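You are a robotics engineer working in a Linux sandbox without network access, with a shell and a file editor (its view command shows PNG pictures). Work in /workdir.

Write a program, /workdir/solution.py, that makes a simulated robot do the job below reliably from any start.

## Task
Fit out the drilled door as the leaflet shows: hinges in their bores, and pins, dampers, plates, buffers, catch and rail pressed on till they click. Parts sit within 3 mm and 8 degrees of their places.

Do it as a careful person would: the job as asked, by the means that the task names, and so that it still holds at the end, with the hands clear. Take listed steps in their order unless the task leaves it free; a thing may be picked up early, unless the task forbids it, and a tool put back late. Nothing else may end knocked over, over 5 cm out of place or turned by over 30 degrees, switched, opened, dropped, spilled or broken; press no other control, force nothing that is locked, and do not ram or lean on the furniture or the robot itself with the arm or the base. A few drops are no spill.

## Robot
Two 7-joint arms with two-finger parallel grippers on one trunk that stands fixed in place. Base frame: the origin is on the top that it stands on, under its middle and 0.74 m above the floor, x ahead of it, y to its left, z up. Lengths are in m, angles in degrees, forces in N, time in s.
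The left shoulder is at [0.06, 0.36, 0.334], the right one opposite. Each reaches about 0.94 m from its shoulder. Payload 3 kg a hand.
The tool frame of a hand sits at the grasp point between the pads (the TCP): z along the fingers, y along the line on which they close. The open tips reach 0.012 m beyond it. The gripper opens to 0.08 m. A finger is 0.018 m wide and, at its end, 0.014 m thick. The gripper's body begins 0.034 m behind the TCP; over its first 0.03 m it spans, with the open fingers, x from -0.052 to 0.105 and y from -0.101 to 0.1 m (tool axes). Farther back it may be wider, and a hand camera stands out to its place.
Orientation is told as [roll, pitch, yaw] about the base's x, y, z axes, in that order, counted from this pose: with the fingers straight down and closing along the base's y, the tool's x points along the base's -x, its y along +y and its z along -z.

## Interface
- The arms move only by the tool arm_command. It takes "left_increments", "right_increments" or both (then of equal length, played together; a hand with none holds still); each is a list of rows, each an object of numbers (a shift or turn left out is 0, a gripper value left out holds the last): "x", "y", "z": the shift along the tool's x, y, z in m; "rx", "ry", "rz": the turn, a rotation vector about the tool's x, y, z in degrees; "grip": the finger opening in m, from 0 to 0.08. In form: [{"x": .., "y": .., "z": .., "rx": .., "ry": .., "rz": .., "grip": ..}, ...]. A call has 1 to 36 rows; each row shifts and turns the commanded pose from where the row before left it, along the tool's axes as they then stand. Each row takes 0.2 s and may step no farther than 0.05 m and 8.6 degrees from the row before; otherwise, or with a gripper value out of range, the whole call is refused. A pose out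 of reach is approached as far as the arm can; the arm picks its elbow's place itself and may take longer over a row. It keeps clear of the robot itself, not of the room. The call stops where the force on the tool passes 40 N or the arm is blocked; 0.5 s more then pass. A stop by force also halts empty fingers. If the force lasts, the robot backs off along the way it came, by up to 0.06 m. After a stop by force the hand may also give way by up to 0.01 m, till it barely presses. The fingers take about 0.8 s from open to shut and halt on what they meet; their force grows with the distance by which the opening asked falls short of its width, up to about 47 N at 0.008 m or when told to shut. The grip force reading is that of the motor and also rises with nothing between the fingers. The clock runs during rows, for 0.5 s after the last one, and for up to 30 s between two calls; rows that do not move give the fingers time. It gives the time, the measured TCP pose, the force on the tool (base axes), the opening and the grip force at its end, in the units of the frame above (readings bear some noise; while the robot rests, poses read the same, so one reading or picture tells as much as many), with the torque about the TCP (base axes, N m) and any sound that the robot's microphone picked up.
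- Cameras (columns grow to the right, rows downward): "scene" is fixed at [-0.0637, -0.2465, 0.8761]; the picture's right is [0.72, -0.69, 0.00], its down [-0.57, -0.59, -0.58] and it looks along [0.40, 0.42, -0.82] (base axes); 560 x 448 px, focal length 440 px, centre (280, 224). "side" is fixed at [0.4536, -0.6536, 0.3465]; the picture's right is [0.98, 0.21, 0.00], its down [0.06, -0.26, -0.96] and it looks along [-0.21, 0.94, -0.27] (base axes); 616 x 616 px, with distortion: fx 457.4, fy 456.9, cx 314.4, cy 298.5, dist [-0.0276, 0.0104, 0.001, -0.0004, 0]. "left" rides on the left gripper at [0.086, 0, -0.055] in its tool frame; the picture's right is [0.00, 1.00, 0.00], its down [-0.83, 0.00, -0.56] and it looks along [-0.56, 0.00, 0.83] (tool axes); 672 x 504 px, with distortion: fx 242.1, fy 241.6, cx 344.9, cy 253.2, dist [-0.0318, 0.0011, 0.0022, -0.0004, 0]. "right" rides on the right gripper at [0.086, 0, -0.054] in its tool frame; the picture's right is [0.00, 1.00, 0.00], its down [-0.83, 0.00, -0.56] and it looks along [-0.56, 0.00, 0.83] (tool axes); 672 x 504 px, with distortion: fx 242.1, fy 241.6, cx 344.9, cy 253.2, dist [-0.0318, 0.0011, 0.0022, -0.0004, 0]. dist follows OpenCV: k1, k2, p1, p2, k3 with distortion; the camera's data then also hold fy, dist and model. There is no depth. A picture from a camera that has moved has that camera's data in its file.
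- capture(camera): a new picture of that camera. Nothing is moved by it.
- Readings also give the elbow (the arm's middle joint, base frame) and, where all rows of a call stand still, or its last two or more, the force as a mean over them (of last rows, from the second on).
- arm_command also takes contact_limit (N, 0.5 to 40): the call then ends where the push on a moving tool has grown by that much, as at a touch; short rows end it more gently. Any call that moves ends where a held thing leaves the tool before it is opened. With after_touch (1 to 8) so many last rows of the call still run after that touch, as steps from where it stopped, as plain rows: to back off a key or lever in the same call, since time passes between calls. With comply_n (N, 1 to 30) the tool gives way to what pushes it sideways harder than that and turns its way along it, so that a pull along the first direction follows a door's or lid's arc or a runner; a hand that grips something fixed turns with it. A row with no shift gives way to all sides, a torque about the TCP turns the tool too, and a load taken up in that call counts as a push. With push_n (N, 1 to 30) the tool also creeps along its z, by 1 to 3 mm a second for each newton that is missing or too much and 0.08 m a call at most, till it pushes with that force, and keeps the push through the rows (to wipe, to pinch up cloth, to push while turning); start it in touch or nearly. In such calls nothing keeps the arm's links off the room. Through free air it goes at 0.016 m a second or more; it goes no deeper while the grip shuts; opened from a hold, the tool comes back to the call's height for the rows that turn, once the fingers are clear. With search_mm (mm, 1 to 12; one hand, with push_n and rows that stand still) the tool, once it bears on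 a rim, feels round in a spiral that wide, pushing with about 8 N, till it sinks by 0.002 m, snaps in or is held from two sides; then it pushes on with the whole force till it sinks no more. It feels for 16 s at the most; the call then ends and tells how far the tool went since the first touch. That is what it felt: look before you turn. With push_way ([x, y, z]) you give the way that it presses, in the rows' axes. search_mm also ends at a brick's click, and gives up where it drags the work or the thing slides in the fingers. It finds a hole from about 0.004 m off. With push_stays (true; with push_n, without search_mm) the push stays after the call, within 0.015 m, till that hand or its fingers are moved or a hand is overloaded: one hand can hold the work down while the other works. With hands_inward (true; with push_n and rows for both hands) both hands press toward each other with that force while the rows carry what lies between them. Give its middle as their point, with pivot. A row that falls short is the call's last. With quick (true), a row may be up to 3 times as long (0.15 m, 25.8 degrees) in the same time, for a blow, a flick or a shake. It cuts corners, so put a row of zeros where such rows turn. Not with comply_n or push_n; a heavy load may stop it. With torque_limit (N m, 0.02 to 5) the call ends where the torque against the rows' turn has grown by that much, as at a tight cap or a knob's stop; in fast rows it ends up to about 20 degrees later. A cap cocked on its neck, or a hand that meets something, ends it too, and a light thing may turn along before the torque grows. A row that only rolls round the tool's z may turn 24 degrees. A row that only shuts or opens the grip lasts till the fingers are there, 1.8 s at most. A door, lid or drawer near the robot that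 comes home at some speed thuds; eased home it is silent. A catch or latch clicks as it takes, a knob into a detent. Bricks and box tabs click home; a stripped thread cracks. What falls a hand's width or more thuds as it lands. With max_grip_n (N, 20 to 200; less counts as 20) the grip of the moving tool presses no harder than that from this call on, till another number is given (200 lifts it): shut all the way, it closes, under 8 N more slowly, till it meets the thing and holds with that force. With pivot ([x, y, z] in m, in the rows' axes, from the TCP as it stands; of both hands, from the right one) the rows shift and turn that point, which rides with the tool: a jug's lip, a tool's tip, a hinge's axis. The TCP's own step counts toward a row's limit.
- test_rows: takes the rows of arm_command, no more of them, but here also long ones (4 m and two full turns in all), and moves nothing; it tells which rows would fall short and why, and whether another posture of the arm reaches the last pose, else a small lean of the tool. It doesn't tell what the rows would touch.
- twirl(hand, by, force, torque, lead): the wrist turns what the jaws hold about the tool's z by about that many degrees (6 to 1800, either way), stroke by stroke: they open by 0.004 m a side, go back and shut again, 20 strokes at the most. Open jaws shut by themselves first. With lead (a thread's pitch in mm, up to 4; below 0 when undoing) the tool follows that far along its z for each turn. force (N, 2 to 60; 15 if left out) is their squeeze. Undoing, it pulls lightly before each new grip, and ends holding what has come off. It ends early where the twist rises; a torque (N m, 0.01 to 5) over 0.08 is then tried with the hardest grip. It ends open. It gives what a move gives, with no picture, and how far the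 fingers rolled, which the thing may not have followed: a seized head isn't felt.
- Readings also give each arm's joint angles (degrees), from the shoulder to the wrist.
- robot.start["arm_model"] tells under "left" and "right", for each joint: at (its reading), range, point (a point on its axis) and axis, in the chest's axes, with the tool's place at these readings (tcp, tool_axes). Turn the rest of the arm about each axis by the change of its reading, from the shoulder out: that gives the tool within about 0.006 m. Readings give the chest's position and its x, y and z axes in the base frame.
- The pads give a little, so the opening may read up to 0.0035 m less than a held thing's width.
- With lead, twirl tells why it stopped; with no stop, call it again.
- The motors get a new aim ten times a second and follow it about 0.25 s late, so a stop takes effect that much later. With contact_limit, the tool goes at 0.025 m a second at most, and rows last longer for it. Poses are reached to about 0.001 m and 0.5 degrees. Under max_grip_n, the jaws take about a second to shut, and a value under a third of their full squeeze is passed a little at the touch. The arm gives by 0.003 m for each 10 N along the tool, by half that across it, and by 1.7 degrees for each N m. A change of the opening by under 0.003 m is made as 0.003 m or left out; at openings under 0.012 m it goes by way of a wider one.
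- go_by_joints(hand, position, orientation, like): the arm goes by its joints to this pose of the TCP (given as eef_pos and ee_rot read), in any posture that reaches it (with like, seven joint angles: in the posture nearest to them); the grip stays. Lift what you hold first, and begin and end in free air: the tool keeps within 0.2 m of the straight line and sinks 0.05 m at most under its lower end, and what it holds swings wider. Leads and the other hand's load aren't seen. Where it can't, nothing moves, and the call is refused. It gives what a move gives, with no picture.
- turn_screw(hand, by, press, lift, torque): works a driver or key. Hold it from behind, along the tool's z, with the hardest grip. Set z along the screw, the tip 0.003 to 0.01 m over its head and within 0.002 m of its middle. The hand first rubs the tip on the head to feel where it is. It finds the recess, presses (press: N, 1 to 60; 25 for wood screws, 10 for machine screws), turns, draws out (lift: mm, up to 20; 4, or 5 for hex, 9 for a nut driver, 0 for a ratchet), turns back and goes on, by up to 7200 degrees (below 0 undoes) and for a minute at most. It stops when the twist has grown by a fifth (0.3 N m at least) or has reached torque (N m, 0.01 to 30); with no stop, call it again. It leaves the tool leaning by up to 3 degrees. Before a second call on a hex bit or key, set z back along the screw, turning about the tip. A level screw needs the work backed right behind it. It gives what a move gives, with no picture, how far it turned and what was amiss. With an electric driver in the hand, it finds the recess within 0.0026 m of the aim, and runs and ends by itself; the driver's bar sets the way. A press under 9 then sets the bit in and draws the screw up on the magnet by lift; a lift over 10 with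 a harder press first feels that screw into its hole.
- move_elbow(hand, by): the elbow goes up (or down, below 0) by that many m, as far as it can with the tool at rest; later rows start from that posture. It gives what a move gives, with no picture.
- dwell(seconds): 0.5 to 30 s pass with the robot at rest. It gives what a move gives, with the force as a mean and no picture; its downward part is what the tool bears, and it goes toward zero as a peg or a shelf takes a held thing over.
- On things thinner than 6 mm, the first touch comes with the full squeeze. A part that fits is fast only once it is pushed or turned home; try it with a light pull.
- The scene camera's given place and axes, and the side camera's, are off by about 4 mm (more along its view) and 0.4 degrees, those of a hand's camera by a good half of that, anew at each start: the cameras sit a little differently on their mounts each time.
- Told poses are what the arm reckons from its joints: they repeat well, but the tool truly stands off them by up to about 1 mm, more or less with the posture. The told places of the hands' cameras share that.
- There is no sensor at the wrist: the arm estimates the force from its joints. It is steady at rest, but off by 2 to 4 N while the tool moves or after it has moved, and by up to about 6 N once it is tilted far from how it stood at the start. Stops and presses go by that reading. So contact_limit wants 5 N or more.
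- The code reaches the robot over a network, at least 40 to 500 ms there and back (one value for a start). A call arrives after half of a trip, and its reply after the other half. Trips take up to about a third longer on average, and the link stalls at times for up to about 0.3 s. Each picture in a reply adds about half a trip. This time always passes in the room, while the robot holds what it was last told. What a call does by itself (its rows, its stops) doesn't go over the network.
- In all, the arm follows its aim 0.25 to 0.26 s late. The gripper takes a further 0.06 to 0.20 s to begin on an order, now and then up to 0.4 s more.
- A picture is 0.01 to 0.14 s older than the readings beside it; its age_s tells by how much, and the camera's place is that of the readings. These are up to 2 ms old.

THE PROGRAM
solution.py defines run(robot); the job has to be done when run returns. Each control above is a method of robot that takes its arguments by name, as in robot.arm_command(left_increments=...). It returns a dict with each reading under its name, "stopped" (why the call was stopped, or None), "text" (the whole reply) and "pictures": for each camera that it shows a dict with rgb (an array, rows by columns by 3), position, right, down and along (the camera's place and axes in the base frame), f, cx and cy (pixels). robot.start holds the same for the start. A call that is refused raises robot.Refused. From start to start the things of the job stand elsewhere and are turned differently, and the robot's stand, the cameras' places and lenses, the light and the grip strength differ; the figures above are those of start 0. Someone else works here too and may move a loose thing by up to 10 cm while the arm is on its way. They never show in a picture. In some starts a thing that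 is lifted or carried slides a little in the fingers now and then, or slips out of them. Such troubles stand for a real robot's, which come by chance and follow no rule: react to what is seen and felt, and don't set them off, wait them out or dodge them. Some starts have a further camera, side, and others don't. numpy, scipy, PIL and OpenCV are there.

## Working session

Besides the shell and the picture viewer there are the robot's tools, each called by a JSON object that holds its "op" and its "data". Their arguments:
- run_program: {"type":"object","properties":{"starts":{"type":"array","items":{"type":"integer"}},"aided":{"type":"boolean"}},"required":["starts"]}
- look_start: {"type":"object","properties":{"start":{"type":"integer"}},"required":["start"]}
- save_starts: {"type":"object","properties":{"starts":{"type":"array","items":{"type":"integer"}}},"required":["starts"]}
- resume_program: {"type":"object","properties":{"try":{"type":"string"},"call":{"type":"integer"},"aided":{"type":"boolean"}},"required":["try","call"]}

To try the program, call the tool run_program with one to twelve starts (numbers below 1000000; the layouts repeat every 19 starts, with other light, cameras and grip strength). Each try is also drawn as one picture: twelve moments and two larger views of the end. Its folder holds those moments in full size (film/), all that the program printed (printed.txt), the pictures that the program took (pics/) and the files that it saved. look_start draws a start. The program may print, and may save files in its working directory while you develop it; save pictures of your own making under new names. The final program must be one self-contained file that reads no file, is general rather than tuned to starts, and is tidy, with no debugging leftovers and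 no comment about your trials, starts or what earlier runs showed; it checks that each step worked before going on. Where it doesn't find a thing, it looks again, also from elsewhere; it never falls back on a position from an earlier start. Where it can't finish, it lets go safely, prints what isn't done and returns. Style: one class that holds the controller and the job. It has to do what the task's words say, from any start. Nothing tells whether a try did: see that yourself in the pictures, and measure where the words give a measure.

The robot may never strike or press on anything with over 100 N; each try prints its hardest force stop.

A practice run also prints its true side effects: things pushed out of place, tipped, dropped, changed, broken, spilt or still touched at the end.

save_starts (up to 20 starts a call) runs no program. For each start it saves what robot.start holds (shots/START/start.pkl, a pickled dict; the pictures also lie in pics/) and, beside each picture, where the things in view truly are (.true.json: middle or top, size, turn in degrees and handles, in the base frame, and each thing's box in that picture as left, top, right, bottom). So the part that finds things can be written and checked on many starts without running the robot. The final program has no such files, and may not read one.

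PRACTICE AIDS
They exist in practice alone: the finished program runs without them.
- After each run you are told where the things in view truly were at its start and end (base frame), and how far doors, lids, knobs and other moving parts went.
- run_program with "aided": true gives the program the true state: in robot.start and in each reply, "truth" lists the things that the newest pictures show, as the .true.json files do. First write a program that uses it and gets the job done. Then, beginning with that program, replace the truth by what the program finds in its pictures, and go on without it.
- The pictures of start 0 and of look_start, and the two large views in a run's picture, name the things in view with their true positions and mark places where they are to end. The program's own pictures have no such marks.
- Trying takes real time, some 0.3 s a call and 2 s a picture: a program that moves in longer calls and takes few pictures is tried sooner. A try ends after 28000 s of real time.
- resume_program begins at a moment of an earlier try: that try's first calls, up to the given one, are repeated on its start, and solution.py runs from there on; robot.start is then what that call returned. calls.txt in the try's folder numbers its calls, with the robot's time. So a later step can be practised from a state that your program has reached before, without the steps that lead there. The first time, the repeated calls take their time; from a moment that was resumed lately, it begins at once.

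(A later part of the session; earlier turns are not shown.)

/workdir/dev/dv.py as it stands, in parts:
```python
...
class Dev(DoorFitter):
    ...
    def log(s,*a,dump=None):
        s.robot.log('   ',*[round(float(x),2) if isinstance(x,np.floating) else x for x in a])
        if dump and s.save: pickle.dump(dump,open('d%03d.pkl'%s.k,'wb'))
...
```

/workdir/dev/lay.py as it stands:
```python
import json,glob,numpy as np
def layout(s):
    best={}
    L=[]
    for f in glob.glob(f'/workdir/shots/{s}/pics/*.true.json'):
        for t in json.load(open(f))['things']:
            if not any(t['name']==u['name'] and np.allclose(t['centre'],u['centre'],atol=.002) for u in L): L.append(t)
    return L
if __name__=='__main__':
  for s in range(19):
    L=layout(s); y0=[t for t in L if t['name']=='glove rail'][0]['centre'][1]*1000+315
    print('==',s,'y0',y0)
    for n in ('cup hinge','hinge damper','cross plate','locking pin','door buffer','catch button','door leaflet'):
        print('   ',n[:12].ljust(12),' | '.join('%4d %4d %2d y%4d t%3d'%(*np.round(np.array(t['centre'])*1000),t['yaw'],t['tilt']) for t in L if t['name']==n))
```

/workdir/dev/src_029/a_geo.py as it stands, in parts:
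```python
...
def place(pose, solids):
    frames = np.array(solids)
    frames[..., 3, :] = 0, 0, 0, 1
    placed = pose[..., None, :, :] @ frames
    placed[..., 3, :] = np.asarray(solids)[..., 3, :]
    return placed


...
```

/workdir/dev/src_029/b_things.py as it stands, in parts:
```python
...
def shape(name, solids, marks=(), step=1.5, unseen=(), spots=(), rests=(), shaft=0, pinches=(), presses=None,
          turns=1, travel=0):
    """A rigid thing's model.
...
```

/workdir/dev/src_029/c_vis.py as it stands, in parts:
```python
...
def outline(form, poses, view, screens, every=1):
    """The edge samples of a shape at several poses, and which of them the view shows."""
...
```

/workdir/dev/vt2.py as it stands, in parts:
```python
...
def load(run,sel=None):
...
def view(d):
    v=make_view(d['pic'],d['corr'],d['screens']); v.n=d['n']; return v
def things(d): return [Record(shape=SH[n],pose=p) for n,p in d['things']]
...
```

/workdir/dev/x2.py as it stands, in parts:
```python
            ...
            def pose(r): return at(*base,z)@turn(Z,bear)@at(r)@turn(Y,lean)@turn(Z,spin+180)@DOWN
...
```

```bash
cd /workdir/dev; cat vt2.py | head -60; grep -n -B2 "refit door \[ 0.7 -2.3  3.9\]" ../runs/029_start97/log.txt | cut -c1-150; python3 - <<'E'
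import glob,re,numpy as np
for d in sorted(glob.glob('/workdir/runs/029_start*')):
    z=0;zs=[];big=[]
    for l in open(d+'/log.txt'):
        m=re.search(r'refit door \[([^\]]*)\] \[[^\]]*\] (\S+) (\S+)',l)
        if m:
            v=np.array(m[1].split(),float); a,b=float(m[2]),float(m[3])
            if a>=0.45*(b-20):
                z+=v[2]; zs.append(z)
                if abs(v).max()>1.6: big.append((v.tolist(),int(a),int(b)))
    print(d[-7:],'z range %.1f %.1f'%(min(zs),max(zs)),big)
E
```

```text
from dv import *
from vt import overlay,zoom,rect,grid as mont,desc,solids_of as all_solids
from lay import layout
import glob
def load(run,sel=None):
    R=glob.glob(f'/workdir/runs/{run}*')[0]; D=[]
    for f in sorted(glob.glob(R+'/v*.pkl')):
        n=int(f.split('/v')[-1][:-4])
        if isinstance(sel,(list,range,tuple)) and n not in sel: continue
        d=pickle.load(open(f,'rb')); d['n']=n
        if callable(sel) and not sel(d): continue
        D.append(d)
    return D
def view(d):
    v=make_view(d['pic'],d['corr'],d['screens']); v.n=d['n']; return v
def things(d): return [Record(shape=SH[n],pose=p) for n,p in d['things']]
def nominal(n):
    T=layout(n%19); y0=[t for t in T if t['name']=='glove rail'][0]['centre'][1]*1000+315
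    lf=[t for t in T if t['name']=='door leaflet'][0]
    return y0,[Record(shape=BOARD,pose=at(310,y0,9)),Record(shape=DOOR,pose=at(290,y0,27)),Record(shape=LEAFLET,pose=at(lf['centre'][0]*1000,lf['centre'][1]*1000)@turn(Z,lf['yaw']+90)@at(-100)),Record(shape=RAIL,pose=at(310,y0-315,14)@turn(Z,90))]
1205-#865 t1618 w2236 L [-7.1 14.6 45.9] x4   -> [260.7  -2.6  88.5] [-19.9  11.8 -94.1] F [ 1.5  0.8 -0.7] gap 10.7 q [80, 16, -21, 138, 20, 50, -50]
1206-    view 169 fill_seats/insert/hold_over/sight_door
1207:    refit door [ 0.7 -2.3  3.9] [-0. -0.  0.] 230.37 267.76
start53 z range -0.4 0.4 [([-0.4, 1.7, -0.0], 5104, 7160), ([-0.8, -2.1, 0.1], 317, 390), ([0.2, 1.9, -0.4], 470, 511), ([-0.6, -2.4, -0.2], 267, 283)]
start58 z range -0.2 1.1 [([-2.2, 0.7, -0.0], 5514, 7557), ([3.4, 0.5, 0.7], 548, 615), ([-1.9, -1.0, 0.3], 414, 453), ([2.2, -0.4, 1.2], 442, 490), ([-1.8, 0.8, 0.6], 332, 375), ([-0.4, -2.0, 0.0], 2004, 2578), ([0.3, -1.9, 0.0], 366, 414)]
start62 z range -0.5 0.5 [([-0.2, -2.3, -0.0], 3528, 4515), ([-0.2, 2.0, -0.0], 442, 602), ([1.8, 0.2, -0.3], 368, 610)]
start63 z range -0.6 1.8 [([1.4, 2.4, 0.3], 478, 536), ([-0.9, -2.1, 0.1], 367, 404), ([-1.0, -1.7, 0.1], 401, 471), ([-2.9, 2.0, -0.9], 281, 353), ([-0.8, 2.1, -0.7], 345, 407), ([-1.6, -1.6, 2.2], 212, 357), ([-0.5, 1.0, -1.8], 310, 334)]
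start64 z range -0.4 0.9 [([-2.4, -0.1, 0.0], 3842, 7201), ([2.1, 0.4, 0.0], 5796, 8087), ([-1.9, 1.9, 0.4], 433, 463), ([1.8, -0.2, -0.8], 315, 340), ([-2.3, -0.7, -0.4], 408, 443), ([2.4, 0.3, 0.0], 395, 436), ([-2.1, -0.1, -0.1], 728, 956), ([2.1, -0.0, -0.1], 751, 1084), ([0.7, -1.9, 0.1], 405, 475)]
start65 z range -0.1 0.6 [([-2.0, 0.6, 0.0], 3949, 5512), ([2.2, -0.9, 0.0], 5059, 7143), ([-2.2, 1.2, 0.1], 550, 627), ([2.0, -0.2, -0.3], 460, 511), ([0.5, -1.9, 0.1], 389, 467)]
start66 z range -0.4 0.5 []
start67 z range -0.3 1.2 [([1.0, 2.1, 0.0], 5017, 8138), ([-1.5, -1.9, 0.0], 4895, 7054), ([0.9, 2.1, -0.3], 599, 731), ([0.2, -1.7, 0.2], 341, 388), ([0.5, 1.8, -0.6], 396, 448), ([1.7, 2.4, -0.0], 1077, 1817), ([0.0, 2.0, -0.1], 411, 498), ([0.4, -2.6, 0.0], 400, 438), ([-0.1, 2.2, -0.4], 318, 347)]
start75 z range -0.3 0.7 [([-0.3, -2.1, 0.0], 4943, 7886), ([-0.8, 2.3, 0.0], 5442, 7368), ([1.0, -2.4, 0.7], 667, 753), ([2.0, 1.5, -0.1], 311, 381), ([1.6, 2.1, -0.0], 3374, 4711), ([-2.5, -0.4, 0.0], 1419, 2128), ([-0.3, -1.9, -0.4], 292, 357), ([0.3, -1.8, -0.1], 341, 361)]
start80 z range -0.7 1.0 [([1.8, 1.5, -0.0], 5999, 8468), ([-1.8, -1.2, 0.3], 580, 647), ([0.4, 1.9, -0.2], 726, 1068), ([0.5, -2.4, -0.0], 1361, 1785), ([-2.2, 2.1, 0.2], 319, 366), ([-2.6, 0.9, -1.7], 275, 283), ([2.3, -0.6, 0.3], 285, 311)]
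start97 z range -1.2 3.9 [([1.7, -1.2, -0.7], 678, 850), ([-1.9, 2.0, -0.3], 286, 314), ([1.7, -1.5, 0.0], 345, 377), ([-2.0, 1.0, -0.0], 675, 1015), ([2.1, -0.6, -0.2], 832, 1050), ([-1.9, 0.6, 0.2], 261, 272), ([-2.0, -0.9, -0.5], 276, 346), ([0.7, -2.3, 3.9], 230, 267), ([-0.1, 1.7, -0.3], 200, 286)]
start98 z range -0.6 0.9 [([1.8, -1.1, -0.0], 5339, 8441), ([2.5, -0.5, -0.1], 343, 423), ([-2.7, 1.4, -0.3], 339, 390), ([2.5, -2.1, 0.0], 2849, 4798)]
```

```bash
cd /workdir/dev; sed -n 1,200p vt.py | grep -n -A14 "^def overlay" | head -40; cat > x16.py <<'E'
from vt2 import *
ims=[]
d=load('029_start97',[169])[0]; v=view(d); T=things(d)
door=[t for t in T if t.shape is DOOR][0]
scr=np.concatenate([place(t.pose,t.shape.solids) for t in T if t is not door])
for sl in ((3,3,1,.02,.02,1),(3,3,.5,.02,.02,1),(3,3,.3,.02,.02,1),(3,3,.001,.02,.02,1)):
    p,m,vis=fit(DOOR,door.pose,[v],scr,sl,(4,3,2,1.5,1,.8)); print(sl,p[:3,3].round(1),m,vis)
print(door.pose[:3,3],[ (t['name'],t['centre']) for t in d['truth'] if 'door' in t['name'] or 'catch' in t['name']])
im=d['pic']['rgb'].copy(); im=cv2.resize(im,None,fx=1.5,fy=1.5,interpolation=cv2.INTER_CUBIC)
_,px,_,L=outline(DOOR,door.pose[None],v,scr)
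for q in px[L>0]: cv2.circle(im,tuple(((q+.5)*1.5-.5).round().astype(int).tolist()),1,(255,0,0),-1)
cv2.imwrite('/workdir/pics/a.png',im[...,::-1])
E
python3 x16.py
```

```text
8:def overlay(v,things,screens=(),S=1):
9-    im=cv2.resize(v.rgb[...,::-1].astype('u1'),None,fx=S,fy=S,interpolation=cv2.INTER_CUBIC)
10-    for f,p in things:
11-        _,px,_,L=outline(f,p[None],v,screens)
12-        for u in (px[L>0]+.5)*S-.5: cv2.circle(im,(int(u[0]*8),int(u[1]*8)),6,(0,0,255),-1,cv2.LINE_AA,3)
13-    return im
14-def zoom(v,c,half=45,S=4,things=(),screens=(),gam=.75):
15-    o=v.pose[:3,3]; a=c-o; dist=norm(a); a=a/dist
16-    r=unit(np.cross(a,Z)); d=np.cross(a,r)
17-    g=np.arange(-half,half,1/S); A,B=np.meshgrid(g,g)
18-    im=cv2.remap(np.ascontiguousarray(v.rgb[...,::-1]),project(v,c+A[...,None]*r+B[...,None]*d).astype('f4'),None,cv2.INTER_CUBIC)
19-    im=np.clip(255*(np.maximum(im,0)/255.)**gam,0,255).astype('u1')
20-    for f,p in things:
21-        P,_,_,L=outline(f,p[None],v,screens); P=P[L>0]-o; P=P*dist/(P@a)[:,None]
22-        for x,y in zip((P@r+half)*S,(P@d+half)*S): cv2.circle(im,(int(x*8),int(y*8)),7,(0,0,255),-1,cv2.LINE_AA,3)
(3, 3, 1, 0.02, 0.02, 1) [286.9  -9.3  31. ] 230.37014806982995 267.7567859536553
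(3, 3, 0.5, 0.02, 0.02, 1) [287.   -9.1  30.8] 215.1311909023707 268.6095780888982
(3, 3, 0.3, 0.02, 0.02, 1) [283.7  -6.9  27.2] 196.33424925448708 285.1451250687583
(3, 3, 0.001, 0.02, 0.02, 1) [283.5  -6.8  27.1] 197.4265454307754 295.0450061529137
[286.2  -7.   27.1] [('door buffer', [0.2, 0.149, 0.028]), ('door buffer', [0.2, -0.161, 0.028]), ('catch button', [0.202, -0.006, 0.026]), ('drilled door', [0.29, -0.006, 0.018])]
```

View /workdir/pics/a.png

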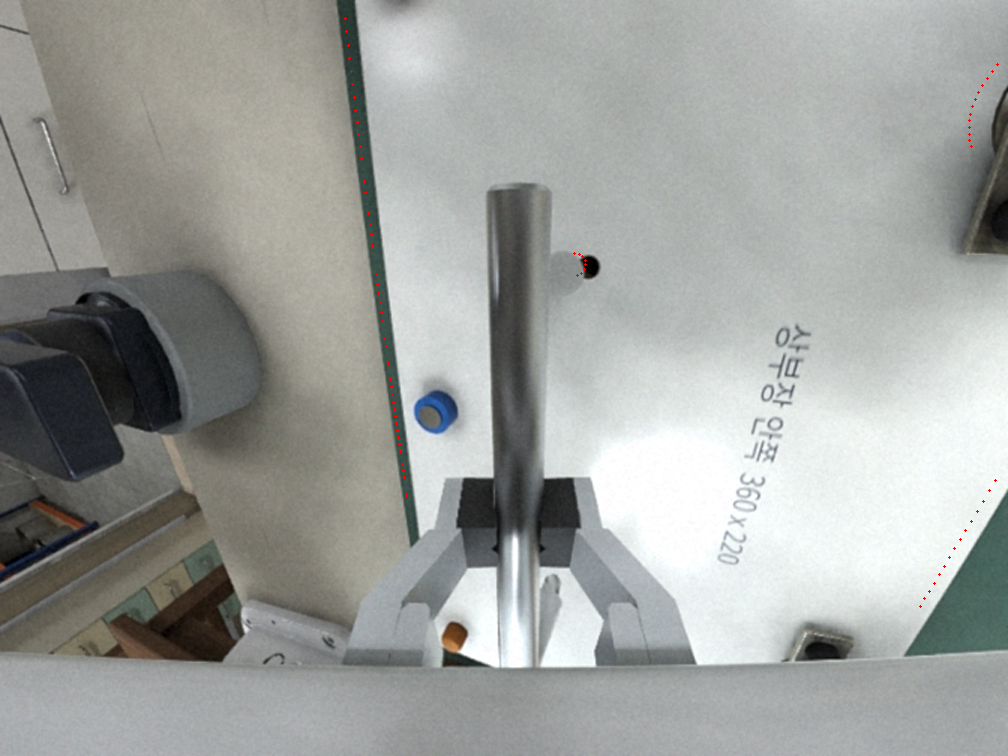

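```bash
cd /workdir/dev; wc -l src/*.py; diff -r src src_029 && echo same; cat build.py; cat launcher.py; cat job.py
```

```text
  225 src/a_geo.py
  218 src/b_things.py
  322 src/c_vis.py
 1044 src/d_ctl.py
 1809 total
same
"""concatenate the source into one self-contained file: build.py OUT"""
import re,sys
out=[]
for name in ('a_geo','b_things','c_vis','d_ctl'):
    s=open(f'/workdir/dev/src/{name}.py').read()
    s=re.sub(r'^from \w+ import \*\n+','',s,flags=re.M)
    s=re.sub(r'^ *self\.(log|compare|checkpoint)\(.*\)\n','',s,flags=re.M)
    out.append(s.strip('\n'))
s='\n\n\n'.join(out)+'\n'
compile(s,'solution.py','exec')
open(sys.argv[1],'w').write(s)
print(len(s.splitlines()),'lines; longest',max(map(len,s.splitlines())))
import sys; sys.path.insert(0,'/workdir/dev')
from job import main
def run(robot): main(robot)
from dv import *
import traceback
def main(robot,ck=None,order=None,pre=None):
    try:
        if not ck:
            c=Dev(Spy(robot))
            if order: c.seats=[c.seats[i] for i in order]
            if pre: pre(c)
            return c.run()
        c=Dev.resume(Spy(robot),'/workdir/runs/'+ck); c.note(robot.start)
        if pre: pre(c)
        try:
            if order: c.seats=[c.seats[i] for i in order]+[s for i,s in enumerate(c.seats) if i not in order and s.done]
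            c.fill_seats()
        except Setback as e: print('Stopped',e)
        c.finish()
    except Exception: traceback.print_exc(file=sys.stdout)
```

```bash
cd /workdir/dev; cat src/a_geo.py src/b_things.py
```

```text
"""Fits out a drilled cabinet door with two arms, guided by the hand cameras.

Lengths are in mm, angles in degrees, forces in N; poses are 4 x 4 matrices in the base frame.
A solid is a box or cylinder: its pose, with the half sizes and a "round" flag in the last row.
"""
import heapq
from itertools import product
from types import SimpleNamespace as Record

import cv2
import numpy as np
from scipy.spatial.transform import Rotation

X, Y, Z = np.eye(3)


class Setback(Exception):
    """A step did not go as planned and has to be tried afresh."""


# ---------------------------------------------------------------- geometry

def shift(vector):
    vector = np.asarray(vector, float)
    pose = np.tile(np.eye(4), vector.shape[:-1] + (1, 1))
    pose[..., :3, 3] = vector
    return pose


def turn(axis, angle=1.0):
    vector = np.multiply.outer(angle, axis)
    pose = shift(0 * vector)
    pose[..., :3, :3] = Rotation.from_rotvec(vector.reshape(-1, 3), degrees=True).as_matrix().reshape(
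        vector.shape + (3,))
    return pose


def turn_vector(pose):
    return Rotation.from_matrix(pose[..., :3, :3]).as_rotvec(degrees=True)


def put(pose, points):
    return np.asarray(points) @ np.swapaxes(pose[..., :3, :3], -1, -2) + (
        pose[:3, 3] if pose.ndim == 2 else pose[..., None, :3, 3])


def unit(vectors):
    vectors = np.asarray(vectors) + 1e-9
    return vectors / np.linalg.norm(vectors, axis=-1, keepdims=True)


def combine(*stacks):
    """All products of one pose from each stack."""
    poses = np.eye(4)[None]
    for stack in stacks:
        poses = (poses[:, None] @ np.reshape(stack, (-1, 4, 4))).reshape(-1, 4, 4)
    return poses


inv, norm = np.linalg.inv, np.linalg.norm
DOWN = turn(Y, 180)


def box(x0, x1, y0, y1, z0, z1, pose=np.eye(4), is_round=False):
    solid = pose @ shift([(x0 + x1) / 2, (y0 + y1) / 2, (z0 + z1) / 2])
    solid[3] = abs(x1 - x0) / 2, abs(y1 - y0) / 2, abs(z1 - z0) / 2, is_round
    return solid


def cylinder(radius, z0, z1, pose=np.eye(4)):
    return box(-radius, radius, -radius, radius, z0, z1, pose, True)


def place(pose, solids):
    frames = np.array(solids)
    frames[..., 3, :] = 0, 0, 0, 1
    placed = pose[..., None, :, :] @ frames
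    placed[..., 3, :] = np.asarray(solids)[..., 3, :]
    return placed


def grown(solids, margin):
    solids = np.array(solids)
    solids[..., 3, :3] += margin
    return solids


def clearance(bodies, obstacles, far=20.0):
    """The gap between each body (a stack of solids) and the obstacles, by separating axes."""
    a, b = bodies.reshape(-1, 4, 4), np.reshape(obstacles, (-1, 4, 4))
    gaps = np.full(len(a), far)
    if len(a):
        size_a, size_b = ((abs(s[:, :3, :3]) * s[:, 3:, :3]).sum(2) for s in (a, b))
        low, high = (a[:, :3, 3] - size_a).min(0) - far, (a[:, :3, 3] + size_a).max(0) + far
        near = ((b[:, :3, 3] + size_b > low) & (b[:, :3, 3] - size_b < high)).all(1)
        b, size_b = b[near], size_b[near]
        i, j = np.nonzero(np.logical_and.reduce(
            [abs(a[:, k, 3:] - b[:, k, 3]) - size_a[:, k:k + 1] - size_b[:, k] < far for k in range(3)]))
        for start in range(0, len(i), 20000):
            chunk = slice(start, start + 20000)
            np.minimum.at(gaps, i[chunk], separation(a[i[chunk]], b[j[chunk]]))
    return gaps.reshape(bodies.shape[:-2]).min(-1)


def separation(a, b):
    apart = (a[:, :3, 3] - b[:, :3, 3])[:, None]
    u, v = a[:, :3, :3].transpose(0, 2, 1), b[:, :3, :3].transpose(0, 2, 1)
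    radial = [apart - w[:, 2:] * (apart * w[:, 2:]).sum(2, keepdims=True) for w in (u, v)]
    axes = unit(np.concatenate([u, v, np.cross(u[:, :, None], v[:, None]).reshape(-1, 9, 3), *radial], 1))
    gap = abs((axes * apart).sum(2))
    for s in (a, b):
        x, y, z = np.moveaxis(abs(axes @ s[:, :3, :3]) * s[:, 3:, :3], 2, 0)
        gap -= z + np.where(s[:, 3, 3:] > 0, np.hypot(x, y), x + y)
    return gap.max(1)


def blocked(points, eye, solids):
    """Which points have one of the solids between them and the eye."""
    solids = np.reshape(solids, (-1, 4, 4))
    half = solids[:, 3:, :3] - 0.1
    start = (points - solids[:, None, :3, 3]) @ solids[:, :3, :3]
    ray = (eye - points) @ solids[:, :3, :3] + 1e-9
    first, last = (-half * np.sign(ray) - start) / ray, (half * np.sign(ray) - start) / ray
    r = solids[:, 3, 3] > 0
    a, b = (ray[r, :, :2] ** 2).sum(2), (start[r, :, :2] * ray[r, :, :2]).sum(2)
    root = np.sqrt(np.maximum(b * b - a * ((start[r, :, :2] ** 2).sum(2) - half[r, :, 0] ** 2), 0))
    first[r, :, :2], last[r, :, :2] = ((-b - root) / a)[..., None], ((-b + root) / a)[..., None]
    return (np.minimum(last.min(2), 1) > np.maximum(first.max(2), 0) + 1e-5).any(0)


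# ---------------------------------------------------------------- the robot

UPPER_ARM, FOREARM, HAND = np.array([[82.5, 0, 316], [-82.5, 0, 384], [-88, 0, 207]])
ACROSS = turn(X, 90)
PALM = np.array([
    box(-21, 21, -104, 104, -60, -32), box(-34, 34, -106, 106, -140, -56), box(-55, -20, -23, 23, -83, -36),
    box(-18, 18, -17, 17, -19, 13, shift([88, 0, -65]) @ turn(Y, -34)), box(30, 85, -10, 10, -100, -68),
    cylinder(52, -295, -100)])
CAMERA = shift([86, 0, -55]) @ turn(Y, -34) @ turn(Z, 90)
SPREAD = 7
FINGERS = np.array([box(-width, width, 0, side * thickness, z0, z1) for side in (1, -1)
                    for width, thickness, z0, z1 in ((9, 14.5, -2, 12), (10, 21, -14, -2), (11, 27, -34, -14))])


def fingers(opening):
    solids = np.tile(FINGERS, np.shape(opening) + (1, 1, 1))
    solids[..., 1, 3] += np.multiply.outer(opening, np.sign(FINGERS[:, 1, 3])) / 2
    return solids


def hand_solids(opening):
    return np.concatenate([fingers(opening), PALM])


def arm_frames(arm, joints):
    """The frames of the shoulder, the upper arm, the forearm, the wrist and the tool."""
    q = np.moveaxis(joints * arm.signs, -1, 0)
    shoulder = shift(arm.shoulder) @ turn(Z, q[0])
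    upper = shoulder @ turn(Y, q[1]) @ turn(Z, q[2])
    fore = upper @ shift(UPPER_ARM) @ turn(Y, q[3])
    wrist = fore @ shift(FOREARM) @ turn(Z, q[4]) @ turn(Y, q[5])
    return shoulder, upper, fore, wrist, wrist @ shift(HAND) @ turn(Z, q[6])


def arm_solids(arm, joints):
    """The solids of the upper arm, those of the forearm, and the tool's pose."""
    shoulder, upper, fore, wrist, tool = arm_frames(arm, joints)
    upper = [place(shoulder, [cylinder(60, -125, 125, ACROSS)]),
             place(upper, [cylinder(65, 0, 290), cylinder(65, -115, 115, shift(UPPER_ARM) @ ACROSS)])]
    lower = [place(fore, [cylinder(65, 60, 384, shift([-82.5, 0, 0]))]), place(wrist, [cylinder(58, -130, 130, ACROSS)])]
    return np.concatenate(upper, -3), np.concatenate(lower, -3), tool


def slackness(joints):
    """How far the wrist is from the posture in which it loses a freedom; the arm refuses to pass through there."""
    return np.hypot((abs(joints[..., 4]) - 90) / 2.5, joints[..., 5] + 9)


def strain_of(arm, joints):
    """How awkward postures are: near a limit, stretched, folded, twisted, or refused before."""
    room = np.diff(arm.limits)[:, 0] / 2 - abs(joints - arm.limits.mean(1))
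    _, q2, q3, q4, q5, _, _ = np.moveaxis(joints, -1, 0)
    sin2, cos2, cos3 = np.sin(np.radians(q2)), np.cos(np.radians(q2)), np.cos(np.radians(q3))
    elbow_drop = 1 - (cos2 * UPPER_ARM[2] - sin2 * cos3 * UPPER_ARM[0]) / norm(UPPER_ARM)
    strain = (3 * np.exp(-np.maximum(room, 0) / [12, 8, 12, 6, 12, 10, 12]).sum(-1) + 1.5 * elbow_drop
              + 3 * np.exp((30 - q4) / 8) + (1.5 + 4 * np.sin(np.radians(q5)) ** 2) * np.exp((q4 - 166) / 3)
              + (q5 / 105) ** 2 + (q3 / 95) ** 4 + 3 * np.exp(-(slackness(joints) / 14) ** 2))
    for refused in arm.refused:
        strain += 4 * np.exp(-(norm((joints - refused)[..., :6], axis=-1) / 25) ** 2)
    return np.where(room.min(-1) > 3, strain, np.inf)


def postures(arm, poses):
    """For each tool pose, the joint angles of many postures that reach it and the strain of each."""
    q7 = np.arange(arm.limits[6, 0] + 4, arm.limits[6, 1], 6.0) * arm.signs[6]
    wrist = poses[:, None] @ turn(Z, -q7)
    reach = ((poses[:, None, None, :3, 3] - arm.shoulder) @ wrist[..., :3, :3])[..., 0, :] - HAND
    a, b = norm(UPPER_ARM), norm(FOREARM)
    lean_a, lean_b = np.arctan2(UPPER_ARM[0], UPPER_ARM[2]), np.arctan2(FOREARM[0], FOREARM[2])
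    with np.errstate(invalid="ignore"):
        q4 = lean_a - lean_b + np.arccos(((reach ** 2).sum(-1) - a * a - b * b) / (2 * a * b))
        x, z = a * np.sin(lean_a - q4) + FOREARM[0], a * np.cos(lean_a - q4) + FOREARM[2]
        q5 = np.arcsin(-reach[..., 1] / x)
    i, j = np.nonzero(np.isfinite(q5))
    q5 = np.stack([q5[i, j], np.pi - q5[i, j]], 1)
    q6 = np.arctan2(x[i, j, None] * np.cos(q5), z[i, j, None]) - np.arctan2(reach[i, j, :1], reach[i, j, 2:])
    q4, q5, q6 = np.degrees(np.broadcast_arrays(q4[i, j, None], q5, q6))
    upper = wrist[i, j, None] @ turn(Y, -q6) @ turn(Z, -q5) @ turn(Y, -q4)
    q1, q2, q3 = np.degrees([np.arctan2(upper[..., 1, 2], upper[..., 0, 2]), np.arccos(np.clip(upper[..., 2, 2], -1, 1)),
                             np.arctan2(upper[..., 2, 1], -upper[..., 2, 0])])
    found = np.stack([q1, q2, q3, q4, q5, q6, 0 * q1 + q7[j, None]], -1)
    found = np.concatenate([found, found * [1, -1, 1, 1, 1, 1, 1] + [180, 0, 180, 0, 0, 0, 0]], 1) * arm.signs
    middle = arm.limits.mean(1)
    joints, strain = np.zeros((len(poses), len(q7), 4, 7)), np.full((len(poses), len(q7), 4), np.inf)
    joints[i, j] = (found - middle + 180) % 360 - 180 + middle
    strain[i, j] = strain_of(arm, joints[i, j])
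    return joints.reshape(-1, 4 * len(q7), 7), strain.reshape(-1, 4 * len(q7))


def best_postures(arm, poses, near, pull=0.003):
    """The easiest posture for each pose, drawn towards the joint angles near, and its cost."""
    joints, cost = postures(arm, poses)
    cost = cost + pull * norm(joints - np.reshape(near, (-1, 1, 7)), axis=2)
    best = np.arange(len(poses)), cost.argmin(1)
    return joints[best], cost[best]
from a_geo import *


# ---------------------------------------------------------------- the things

def at(x=0.0, y=0.0, z=0.0):
    return shift([x, y, z])


def line(a, b, step):
    """Edge samples: rows of point, direction and length."""
    a, b = np.array([a, b], float)
    count = max(1, round(norm(b - a) / step))
    points = a + np.outer((np.arange(count) + 0.5) / count, b - a)
    return np.c_[points, np.tile(np.r_[unit(b - a), norm(b - a) / count], (count, 1))]


def ring(radius, pose, step=1.5):
    count = max(12, round(2 * np.pi * radius / step))
    spokes = pose @ turn(Z, np.arange(count) * 360 / count) @ shift(radius * X)
    return np.c_[spokes[:, :3, 3], spokes[:, :3, 1], np.full(count, 2 * np.pi * radius / count)]


def rectangle(x, y, pose, step=1.5):
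    corners = put(pose, [[x, y, 0], [-x, y, 0], [-x, -y, 0], [x, -y, 0]])
    return np.vstack([line(corners[i - 1], corners[i], step) for i in range(4)])


def shape(name, solids, marks=(), step=1.5, unseen=(), spots=(), rests=(), shaft=0, pinches=(), presses=None,
          turns=1, travel=0):
    """A rigid thing's model.

    Marks are edges beside those of the solids; unseen solids have no edges. Spots are (point, the way
    it faces, tint). Rests are the directions that can point down when it lies loose. It looks the same
    in so many turns about its z, and goes home by travel from where it first meets its seat.
    """
    edges = list(marks)
    for solid in solids:
        pose, (x, y, z, is_round) = np.r_[solid[:3], [[0, 0, 0, 1]]], solid[3]
        for end in (pose @ at(z=z), pose @ at(z=-z)):
            edges.append(ring(x, end, step) if is_round else rectangle(x, y, end, step))
        if not is_round:
            edges += [line(*put(pose, [[a, b, -z], [a, b, z]]), step) for a in (x, -x) for b in (y, -y)]
    edges = np.vstack(edges)
    middle = (edges[:, :3].min(0) + edges[:, :3].max(0)) / 2
    every_solid = np.array([*solids, *unseen])
    radius = norm(edges[:, :3] - middle, axis=1).max()
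    return Record(name=name, solids=every_solid, turned=[s for s in solids if s[3, 3]], edges=edges, step=step,
                  middle=middle, radius=radius, evidence=0.9 * min(radius, 45), spots=spots, rests=rests,
                  shaft=shaft, travel=travel or shaft, symmetry=turn(Z, np.arange(turns) * 360 / turns),
                  flip=shift(middle) @ turn(X, 180) @ shift(-middle), presses=presses,
                  grasps=np.concatenate([grasps(every_solid, *pinch) for pinch in pinches]) if pinches else None)


GRASP = np.dtype([("pose", float, (4, 4)), ("width", float), ("opening", float), ("use", int), ("cost", float)])
MOVING, PASSING, FITTING, DRAGGING = range(4)
ON_X, ON_Z = turn(Z, 90), turn(X, 90)


def listed(poses, width, opening, cost, use=MOVING):
    found = np.zeros(len(poses), GRASP)
    found["pose"], found["width"], found["opening"], found["use"], found["cost"] = poses, width, opening, use, cost
    return found


def grasps(solids, pinch, width, use, cost=0.0):
    """The ways to close the fingers on a point along the y of the pinch, and what they are good for."""
    on_pad = np.array([[x, 0, z] for x in (0, 5.5, -5.5) for z in (8.5, 3.5)])
    poses = combine(pinch, turn(Z, [0, 180]), turn(Y, np.arange(0, 360, 15)), shift(-on_pad))
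    found = listed(poses, width, width + SPREAD, cost + np.tile(0.08 * abs(on_pad).sum(1), 48), use)
    way_in = place(at(z=-12), hand_solids(width + SPREAD))
    return found[clearance(place(poses, np.concatenate([hand_solids(width + 4), way_in])), solids, 2.0) > 1.4]


def pushes(spot, opening, leans=()):
    """The ways to set the fingertips on a spot that faces up: squarely, or leaning with their edge on it."""
    poses, costs = [DOWN], [0]
    for lean, beyond, side in product(leans, (0, 2.5, 5), (1, -1)):
        poses.append(at(side * beyond) @ DOWN @ turn(Y, side * lean) @ at(side * 9))
        costs.append(0.3 + beyond * lean / 50 + 0.3 * (beyond == 0))
    return listed(combine(spot, turn(Z, [0, 180]), poses, at(z=-12)), opening, opening, costs * 2)


def rough_grasps(form, pose, traits):
    """Grasps of a part at this pose, each by its yaw, pitch, roll, the part's place on the pads and the play."""
    yaw, pitch, roll, across, depth, play = traits.T
    tools = turn(Z, yaw) @ DOWN @ turn(Y, pitch) @ turn(X, roll)
    tools = inv(pose) @ shift(put(pose, form.middle + 3 * Z * (form.shaft > 0))) @ tools
    solids = place(inv(tools), form.solids)
    x, y, z = np.moveaxis(abs(solids[..., 1, :3]) * solids[..., 3, :3], 2, 0)
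    half = z + np.where(solids[..., 3, 3] > 0, np.hypot(x, y), x + y)
    low, high = (solids[..., 1, 3] - half).min(1), (solids[..., 1, 3] + half).max(1)
    cost = (0.03 * across ** 2 + 0.015 * depth ** 2 + 0.1 * (high - low - np.min(high - low)) + (roll / 12) ** 2
            + 0.15 * (SPREAD - play) ** 2 + 100 * (high - low > 70))
    return listed(tools @ shift(np.c_[-across, (low + high) / 2, -depth]), high - low, high - low + play, cost)


def breed(judge, low, high, random):
    """Rows of traits that the judge finds little fault with. The first trait is a yaw, which is kept varied."""
    low, high = np.r_[-180, low], np.r_[180, high]
    traits = random.uniform(low, high, (4000, len(low)))
    for scatter in 0.15, 0.1, 0.07, 0.05, 0.03, 0.02:
        order = np.argsort(judge(traits))
        best = np.concatenate([order[(traits[order, 0] + 180) // 20 == sector][:5] for sector in range(18)])
        traits = traits[best] + random.normal(0, scatter, (14, len(best), len(low))) * np.minimum(high - low, 85)
        traits = np.clip(traits.reshape(-1, len(low)), low, high)
    return traits[np.argsort(judge(traits))]


def tight_grasps(form, pose, obstacles, random):
    """Grasps from all sides that fit into a tight place; they are only good for moving the part."""
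    def faults(traits):
        found = rough_grasps(form, pose, traits)
        tools, hands = pose @ found["pose"], hands_of(found)
        gap = np.min([clearance(place(tools @ at(z=z), hands), obstacles, 3.0) for z in (0, -20)], 0)
        gap = np.minimum(gap, clearance(place(found["pose"], PALM[:3]), form.solids, 5.0) - 2)
        return 0.25 * found["cost"] + (traits[:, 1] / 70) ** 2 - gap - np.minimum(gap, 1)

    return rough_grasps(form, pose, breed(faults, [-40, -20, -6.5, 3, 3], [45, 20, 6.5, 10, SPREAD], random))


def strokes(spot, pull, obstacles, random):
    """Trails of tool poses along which the shut fingertips stay on a spot that lags behind a level pull."""
    def trails(traits):
        yaw, pitch, roll, touch = *traits[:, :3].T, traits[:, 3:]
        tools = shift(spot) @ turn(Z, yaw) @ DOWN @ turn(Y, pitch) @ turn(X, roll) @ shift(-np.c_[touch, 12 + 0 * yaw])
        way = pull @ tools[:, :3, :2] + 1e-9
        share = np.minimum(1.7 * (([9, 14] + np.sign(way) * touch) / abs(way)).min(1), 1)
        return shift(np.linspace(0, np.outer(share, pull), 3)) @ tools

    def faults(traits):
        tools = trails(traits)
        gap = clearance(place(tools, hand_solids(0)), obstacles, 3.0).min(0)
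        return (traits[:, 1] / 50) ** 2 - gap - np.minimum(gap, 1.5) - norm(tools[2] - tools[0], axis=(1, 2)) / 12

    return trails(breed(faults, [-25, -12, -7, -11], [25, 12, 7, 11], random))


def hands_of(grasps, margin=0):
    """The solids of the open hand for each grasp, with a margin round the palm."""
    return np.concatenate([fingers(grasps["opening"]), np.tile(grown(PALM, margin), (len(grasps), 1, 1, 1))], 1)


DARK, ORANGE, BLUE = range(3)


def peg(name, radii, heights, tint, *rests):
    """A shaft with a head on it, by the radii and the upper ends of the shaft, the head and its crown."""
    (thin, wide, crown), (shaft, rim, length) = radii, heights
    return shape(name, [cylinder(thin, 1.2, shaft), cylinder(wide, shaft, rim)],
                 [ring(thin - 1.4, at(), 1), ring(crown, at(z=length), 1)], step=1.0,
                 unseen=[cylinder(thin - 1.4, 0, 1.2), cylinder(crown, rim, length)], rests=(-Z, Z, X, *rests),
                 shaft=shaft, turns=24, spots=[([0, 0, z], 0 * Z, tint) for z in (4, shaft, shaft + 3)],
                 pinches=[(at(z=rim - 2.4), 2 * wide, FITTING), (at(z=shaft - 5), 2 * thin, PASSING),
                          (at(z=shaft - 6.3), 2 * thin, PASSING, 0.4)],
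                 presses=pushes(at(z=length), 0, (1, 6, 12, 20, 27)))


TABLE = box(-300, 900, -1000, 1000, -100, 0)
TRUNK = [cylinder(48, 0, 95), box(-95, 62, -40, 40, 90, 122), cylinder(28, 0, 900, at(z=100) @ turn(Y, -14.5))]
BOARD = shape("board", [box(-135, 135, -254, -226, 0, 16), box(-85, 85, -329, -301, 0, 16),
                        box(-140, -112, -329, -301, 0, 16)],
              [ring(3.8 if x < 50 else 2.7, at(x, -240, 16)) for x in range(-115, 116, 46)]
              + [ring(4.8, at(-126, -315, 16)), rectangle(153, 378, at(), 4), rectangle(155, 380, at(z=-9), 4)],
              step=4, unseen=[box(-155, 155, -380, 380, -9, 0)])
DOOR = shape("door", [box(-110, 110, -180, 180, -18, 0)],
             [ring(radius, at(x, y * side)) for x, y, radius in (
                 (87.5, 105, 17.3), (81.5, 129, 3.8), (81.5, 81, 3.8), (-25, 64, 3.7), (-90, 155, 2.5))
              for side in (1, -1)] + [ring(4.8, at(-88))], step=4)
SHEET = turn(Y, -60)
LEAFLET = shape("leaflet", [box(8, 305, -210, 210, -1, 0, SHEET)],
                [rectangle(43.5, y, SHEET @ at(x, side * y), 4) for x, y, side in (
                    (58.5, 100.5, 1), (58.5, 100.5, -1), (232.5, 100.5, 1), (232.5, 100.5, -1), (145.5, 50.2, 1),
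                    (145.5, 50.2, -1))] + [rectangle(34, 56, SHEET @ at(53, -101), 2)],
                step=8, unseen=[box(0, 305, -210, 210, -150, -1, SHEET)])

HINGE = shape(
    "hinge", [cylinder(17, 0, 12), box(-15, 3, -33, 33, 12, 13.5), box(-3.8, 16.3, -10.2, 10.2, 13.5, 21.3),
              box(3.3, 14.7, -7.7, 7.7, 21.3, 69.3)],
    [ring(4, at(-6, y, 13.5)) for y in (24, -24)] + [ring(2.6, at(3.3, 0, z) @ turn(Y, 90)) for z in (33, 57)],
    rests=(-Z, [1, 0, 0.035], [-1, 0, 0.3], [0.7, 0.7, 0.1], [0.7, -0.7, 0.1], [-0.5, 0.75, 0.4], [-0.5, -0.75, 0.4]),
    pinches=[(at(9, 0, 60), 16, FITTING), (at(9, 0, 60) @ ON_X, 12, FITTING, 0.5), (at(9, 0, 34), 16, PASSING),
             (at(9, 0, 34) @ ON_X, 12, PASSING), (at(0, 0, 6), 34, PASSING, 1)], travel=12)
DAMPER = shape(
    "damper", [box(-8.75, 8.75, -10.75, 10.75, 0, 22), box(-21.65, -8.75, -8.6, 8.6, 0.5, 21.2)],
    [rectangle(6, 8, at(z=z)) for z in (0, 22)] + [ring(4.65, at(-15.6, 0, 22.1))],
    spots=[([-15.6, 0, 22], Z, BLUE)] * 4 + [([0, 0, 22], Z, DARK), ([0, 0, 0], -Z, DARK)],
    rests=(-Z, Z, X, -X, Y, -Y), travel=48, presses=pushes(at(z=22), 18.5),
    pinches=[(at(0, 0, 16), 21.5, FITTING), (at(-6.5, 0, 17) @ ON_X, 30.5, FITTING, 1), (at(0, 0, 4.5), 21.5, PASSING),
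             (at(-15, 0, 10.5), 17, PASSING), (at(-6.5, 0, 4.5) @ ON_X, 30.5, PASSING), (at(-5, 0, 11) @ ON_Z, 22, PASSING)])
PLATE = shape(
    "plate", [box(-8.85, 8.85, -10.85, 10.85, 0, 24), box(8.85, 11.5, -25.8, 25.8, 3.7, 20.3)],
    [rectangle(6, 8, at(z=z)) for z in (0, 24)] + [ring(3.75, at(8.7, y, 12) @ turn(Y, 90)) for y in (18.5, -18.5)],
    spots=[([0, 0, 24], Z, DARK), ([0, 0, 0], -Z, DARK)] * 2,
    rests=(-Z, Z, X, -X, [-0.66, 0.75, 0], [-0.66, -0.75, 0]), travel=26, presses=pushes(at(z=24), 18.5),
    pinches=[(at(-2.5, 0, 18.5), 21.5, FITTING), (at(1.5, 0, 17) @ ON_X, 20.5, FITTING), (at(-2.5, 0, 4.5), 21.5, PASSING),
             (at(-2.5, 0, 12) @ ON_Z, 24, PASSING)] + [(at(10.25, y, 12) @ ON_X, 3, PASSING, 1) for y in (20, -20)])
HELD_PLATE = Record(**{**vars(PLATE), "spots": ()})
PIN = peg("pin", (3.5, 5.9, 5.2), (12.3, 21.1, 21.7), DARK)
BUFFER = peg("buffer", (2.1, 6.9, 5.5), (9.1, 18.5, 19.6), ORANGE, [0.85, 0, 0.53])
CATCH = peg("catch", (4.2, 8.85, 5.55), (12, 19.9, 21.4), BLUE)
BAR = at(z=45) @ ACROSS
RAIL = shape(
    "rail", [cylinder(6, -81.2, 81.2, BAR)] + [
        cylinder(radius, z0, z1, at(y=y)) for y in (64, -64) for radius, z0, z1 in ((3.5, 2.4, 11), (5.5, 11, 40))],
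    [ring(5.2, BAR @ at(z=z), 2.5) for z in (82, -82)] + [ring(2, at(0, y, 0.3)) for y in (64, -64)],
    unseen=[cylinder(5.2, -82, 82, BAR)] + [cylinder(2, 0.3, 2.4, at(y=y)) for y in (64, -64)],
    step=2.5, rests=(X,), shaft=11, turns=2, presses=pushes(at(z=51) @ ON_X, 0),
    pinches=[(at(z=45) @ turn(Y, 17) @ ON_X, 12, FITTING), (at(0, 64, 26) @ ON_X, 11, PASSING),
             (at(0, 64, 26), 11, PASSING), (at(0, 35, 45) @ turn(Y, 6) @ ON_Z, 12, PASSING)])
# The rail is fitted with the hand leaning aside and its camera above the bar, so that it sees a post.
RAIL.grasps["use"][(RAIL.grasps["pose"] @ CAMERA)[:, 2, 3] < 65] = PASSING
SMALL_PARTS = (HINGE, DAMPER, PLATE, PIN, BUFFER, CATCH)

CUPS = [at(87.5, y, -12) for y in (105, -105)]
SEATS = ([(HINGE, cup) for cup in CUPS] + [(PIN, cup @ at(-6, y, 1.5)) for cup in CUPS for y in (24, -24)]
         + [(DAMPER, cup @ at(9, 0, 22)) for cup in CUPS] + [(PLATE, cup @ at(9, 0, 44)) for cup in CUPS]
         + [(BUFFER, at(-90, y, -9)) for y in (155, -155)] + [(CATCH, at(-88, 0, -12)), (RAIL, at(-25, 0, -11))])
```

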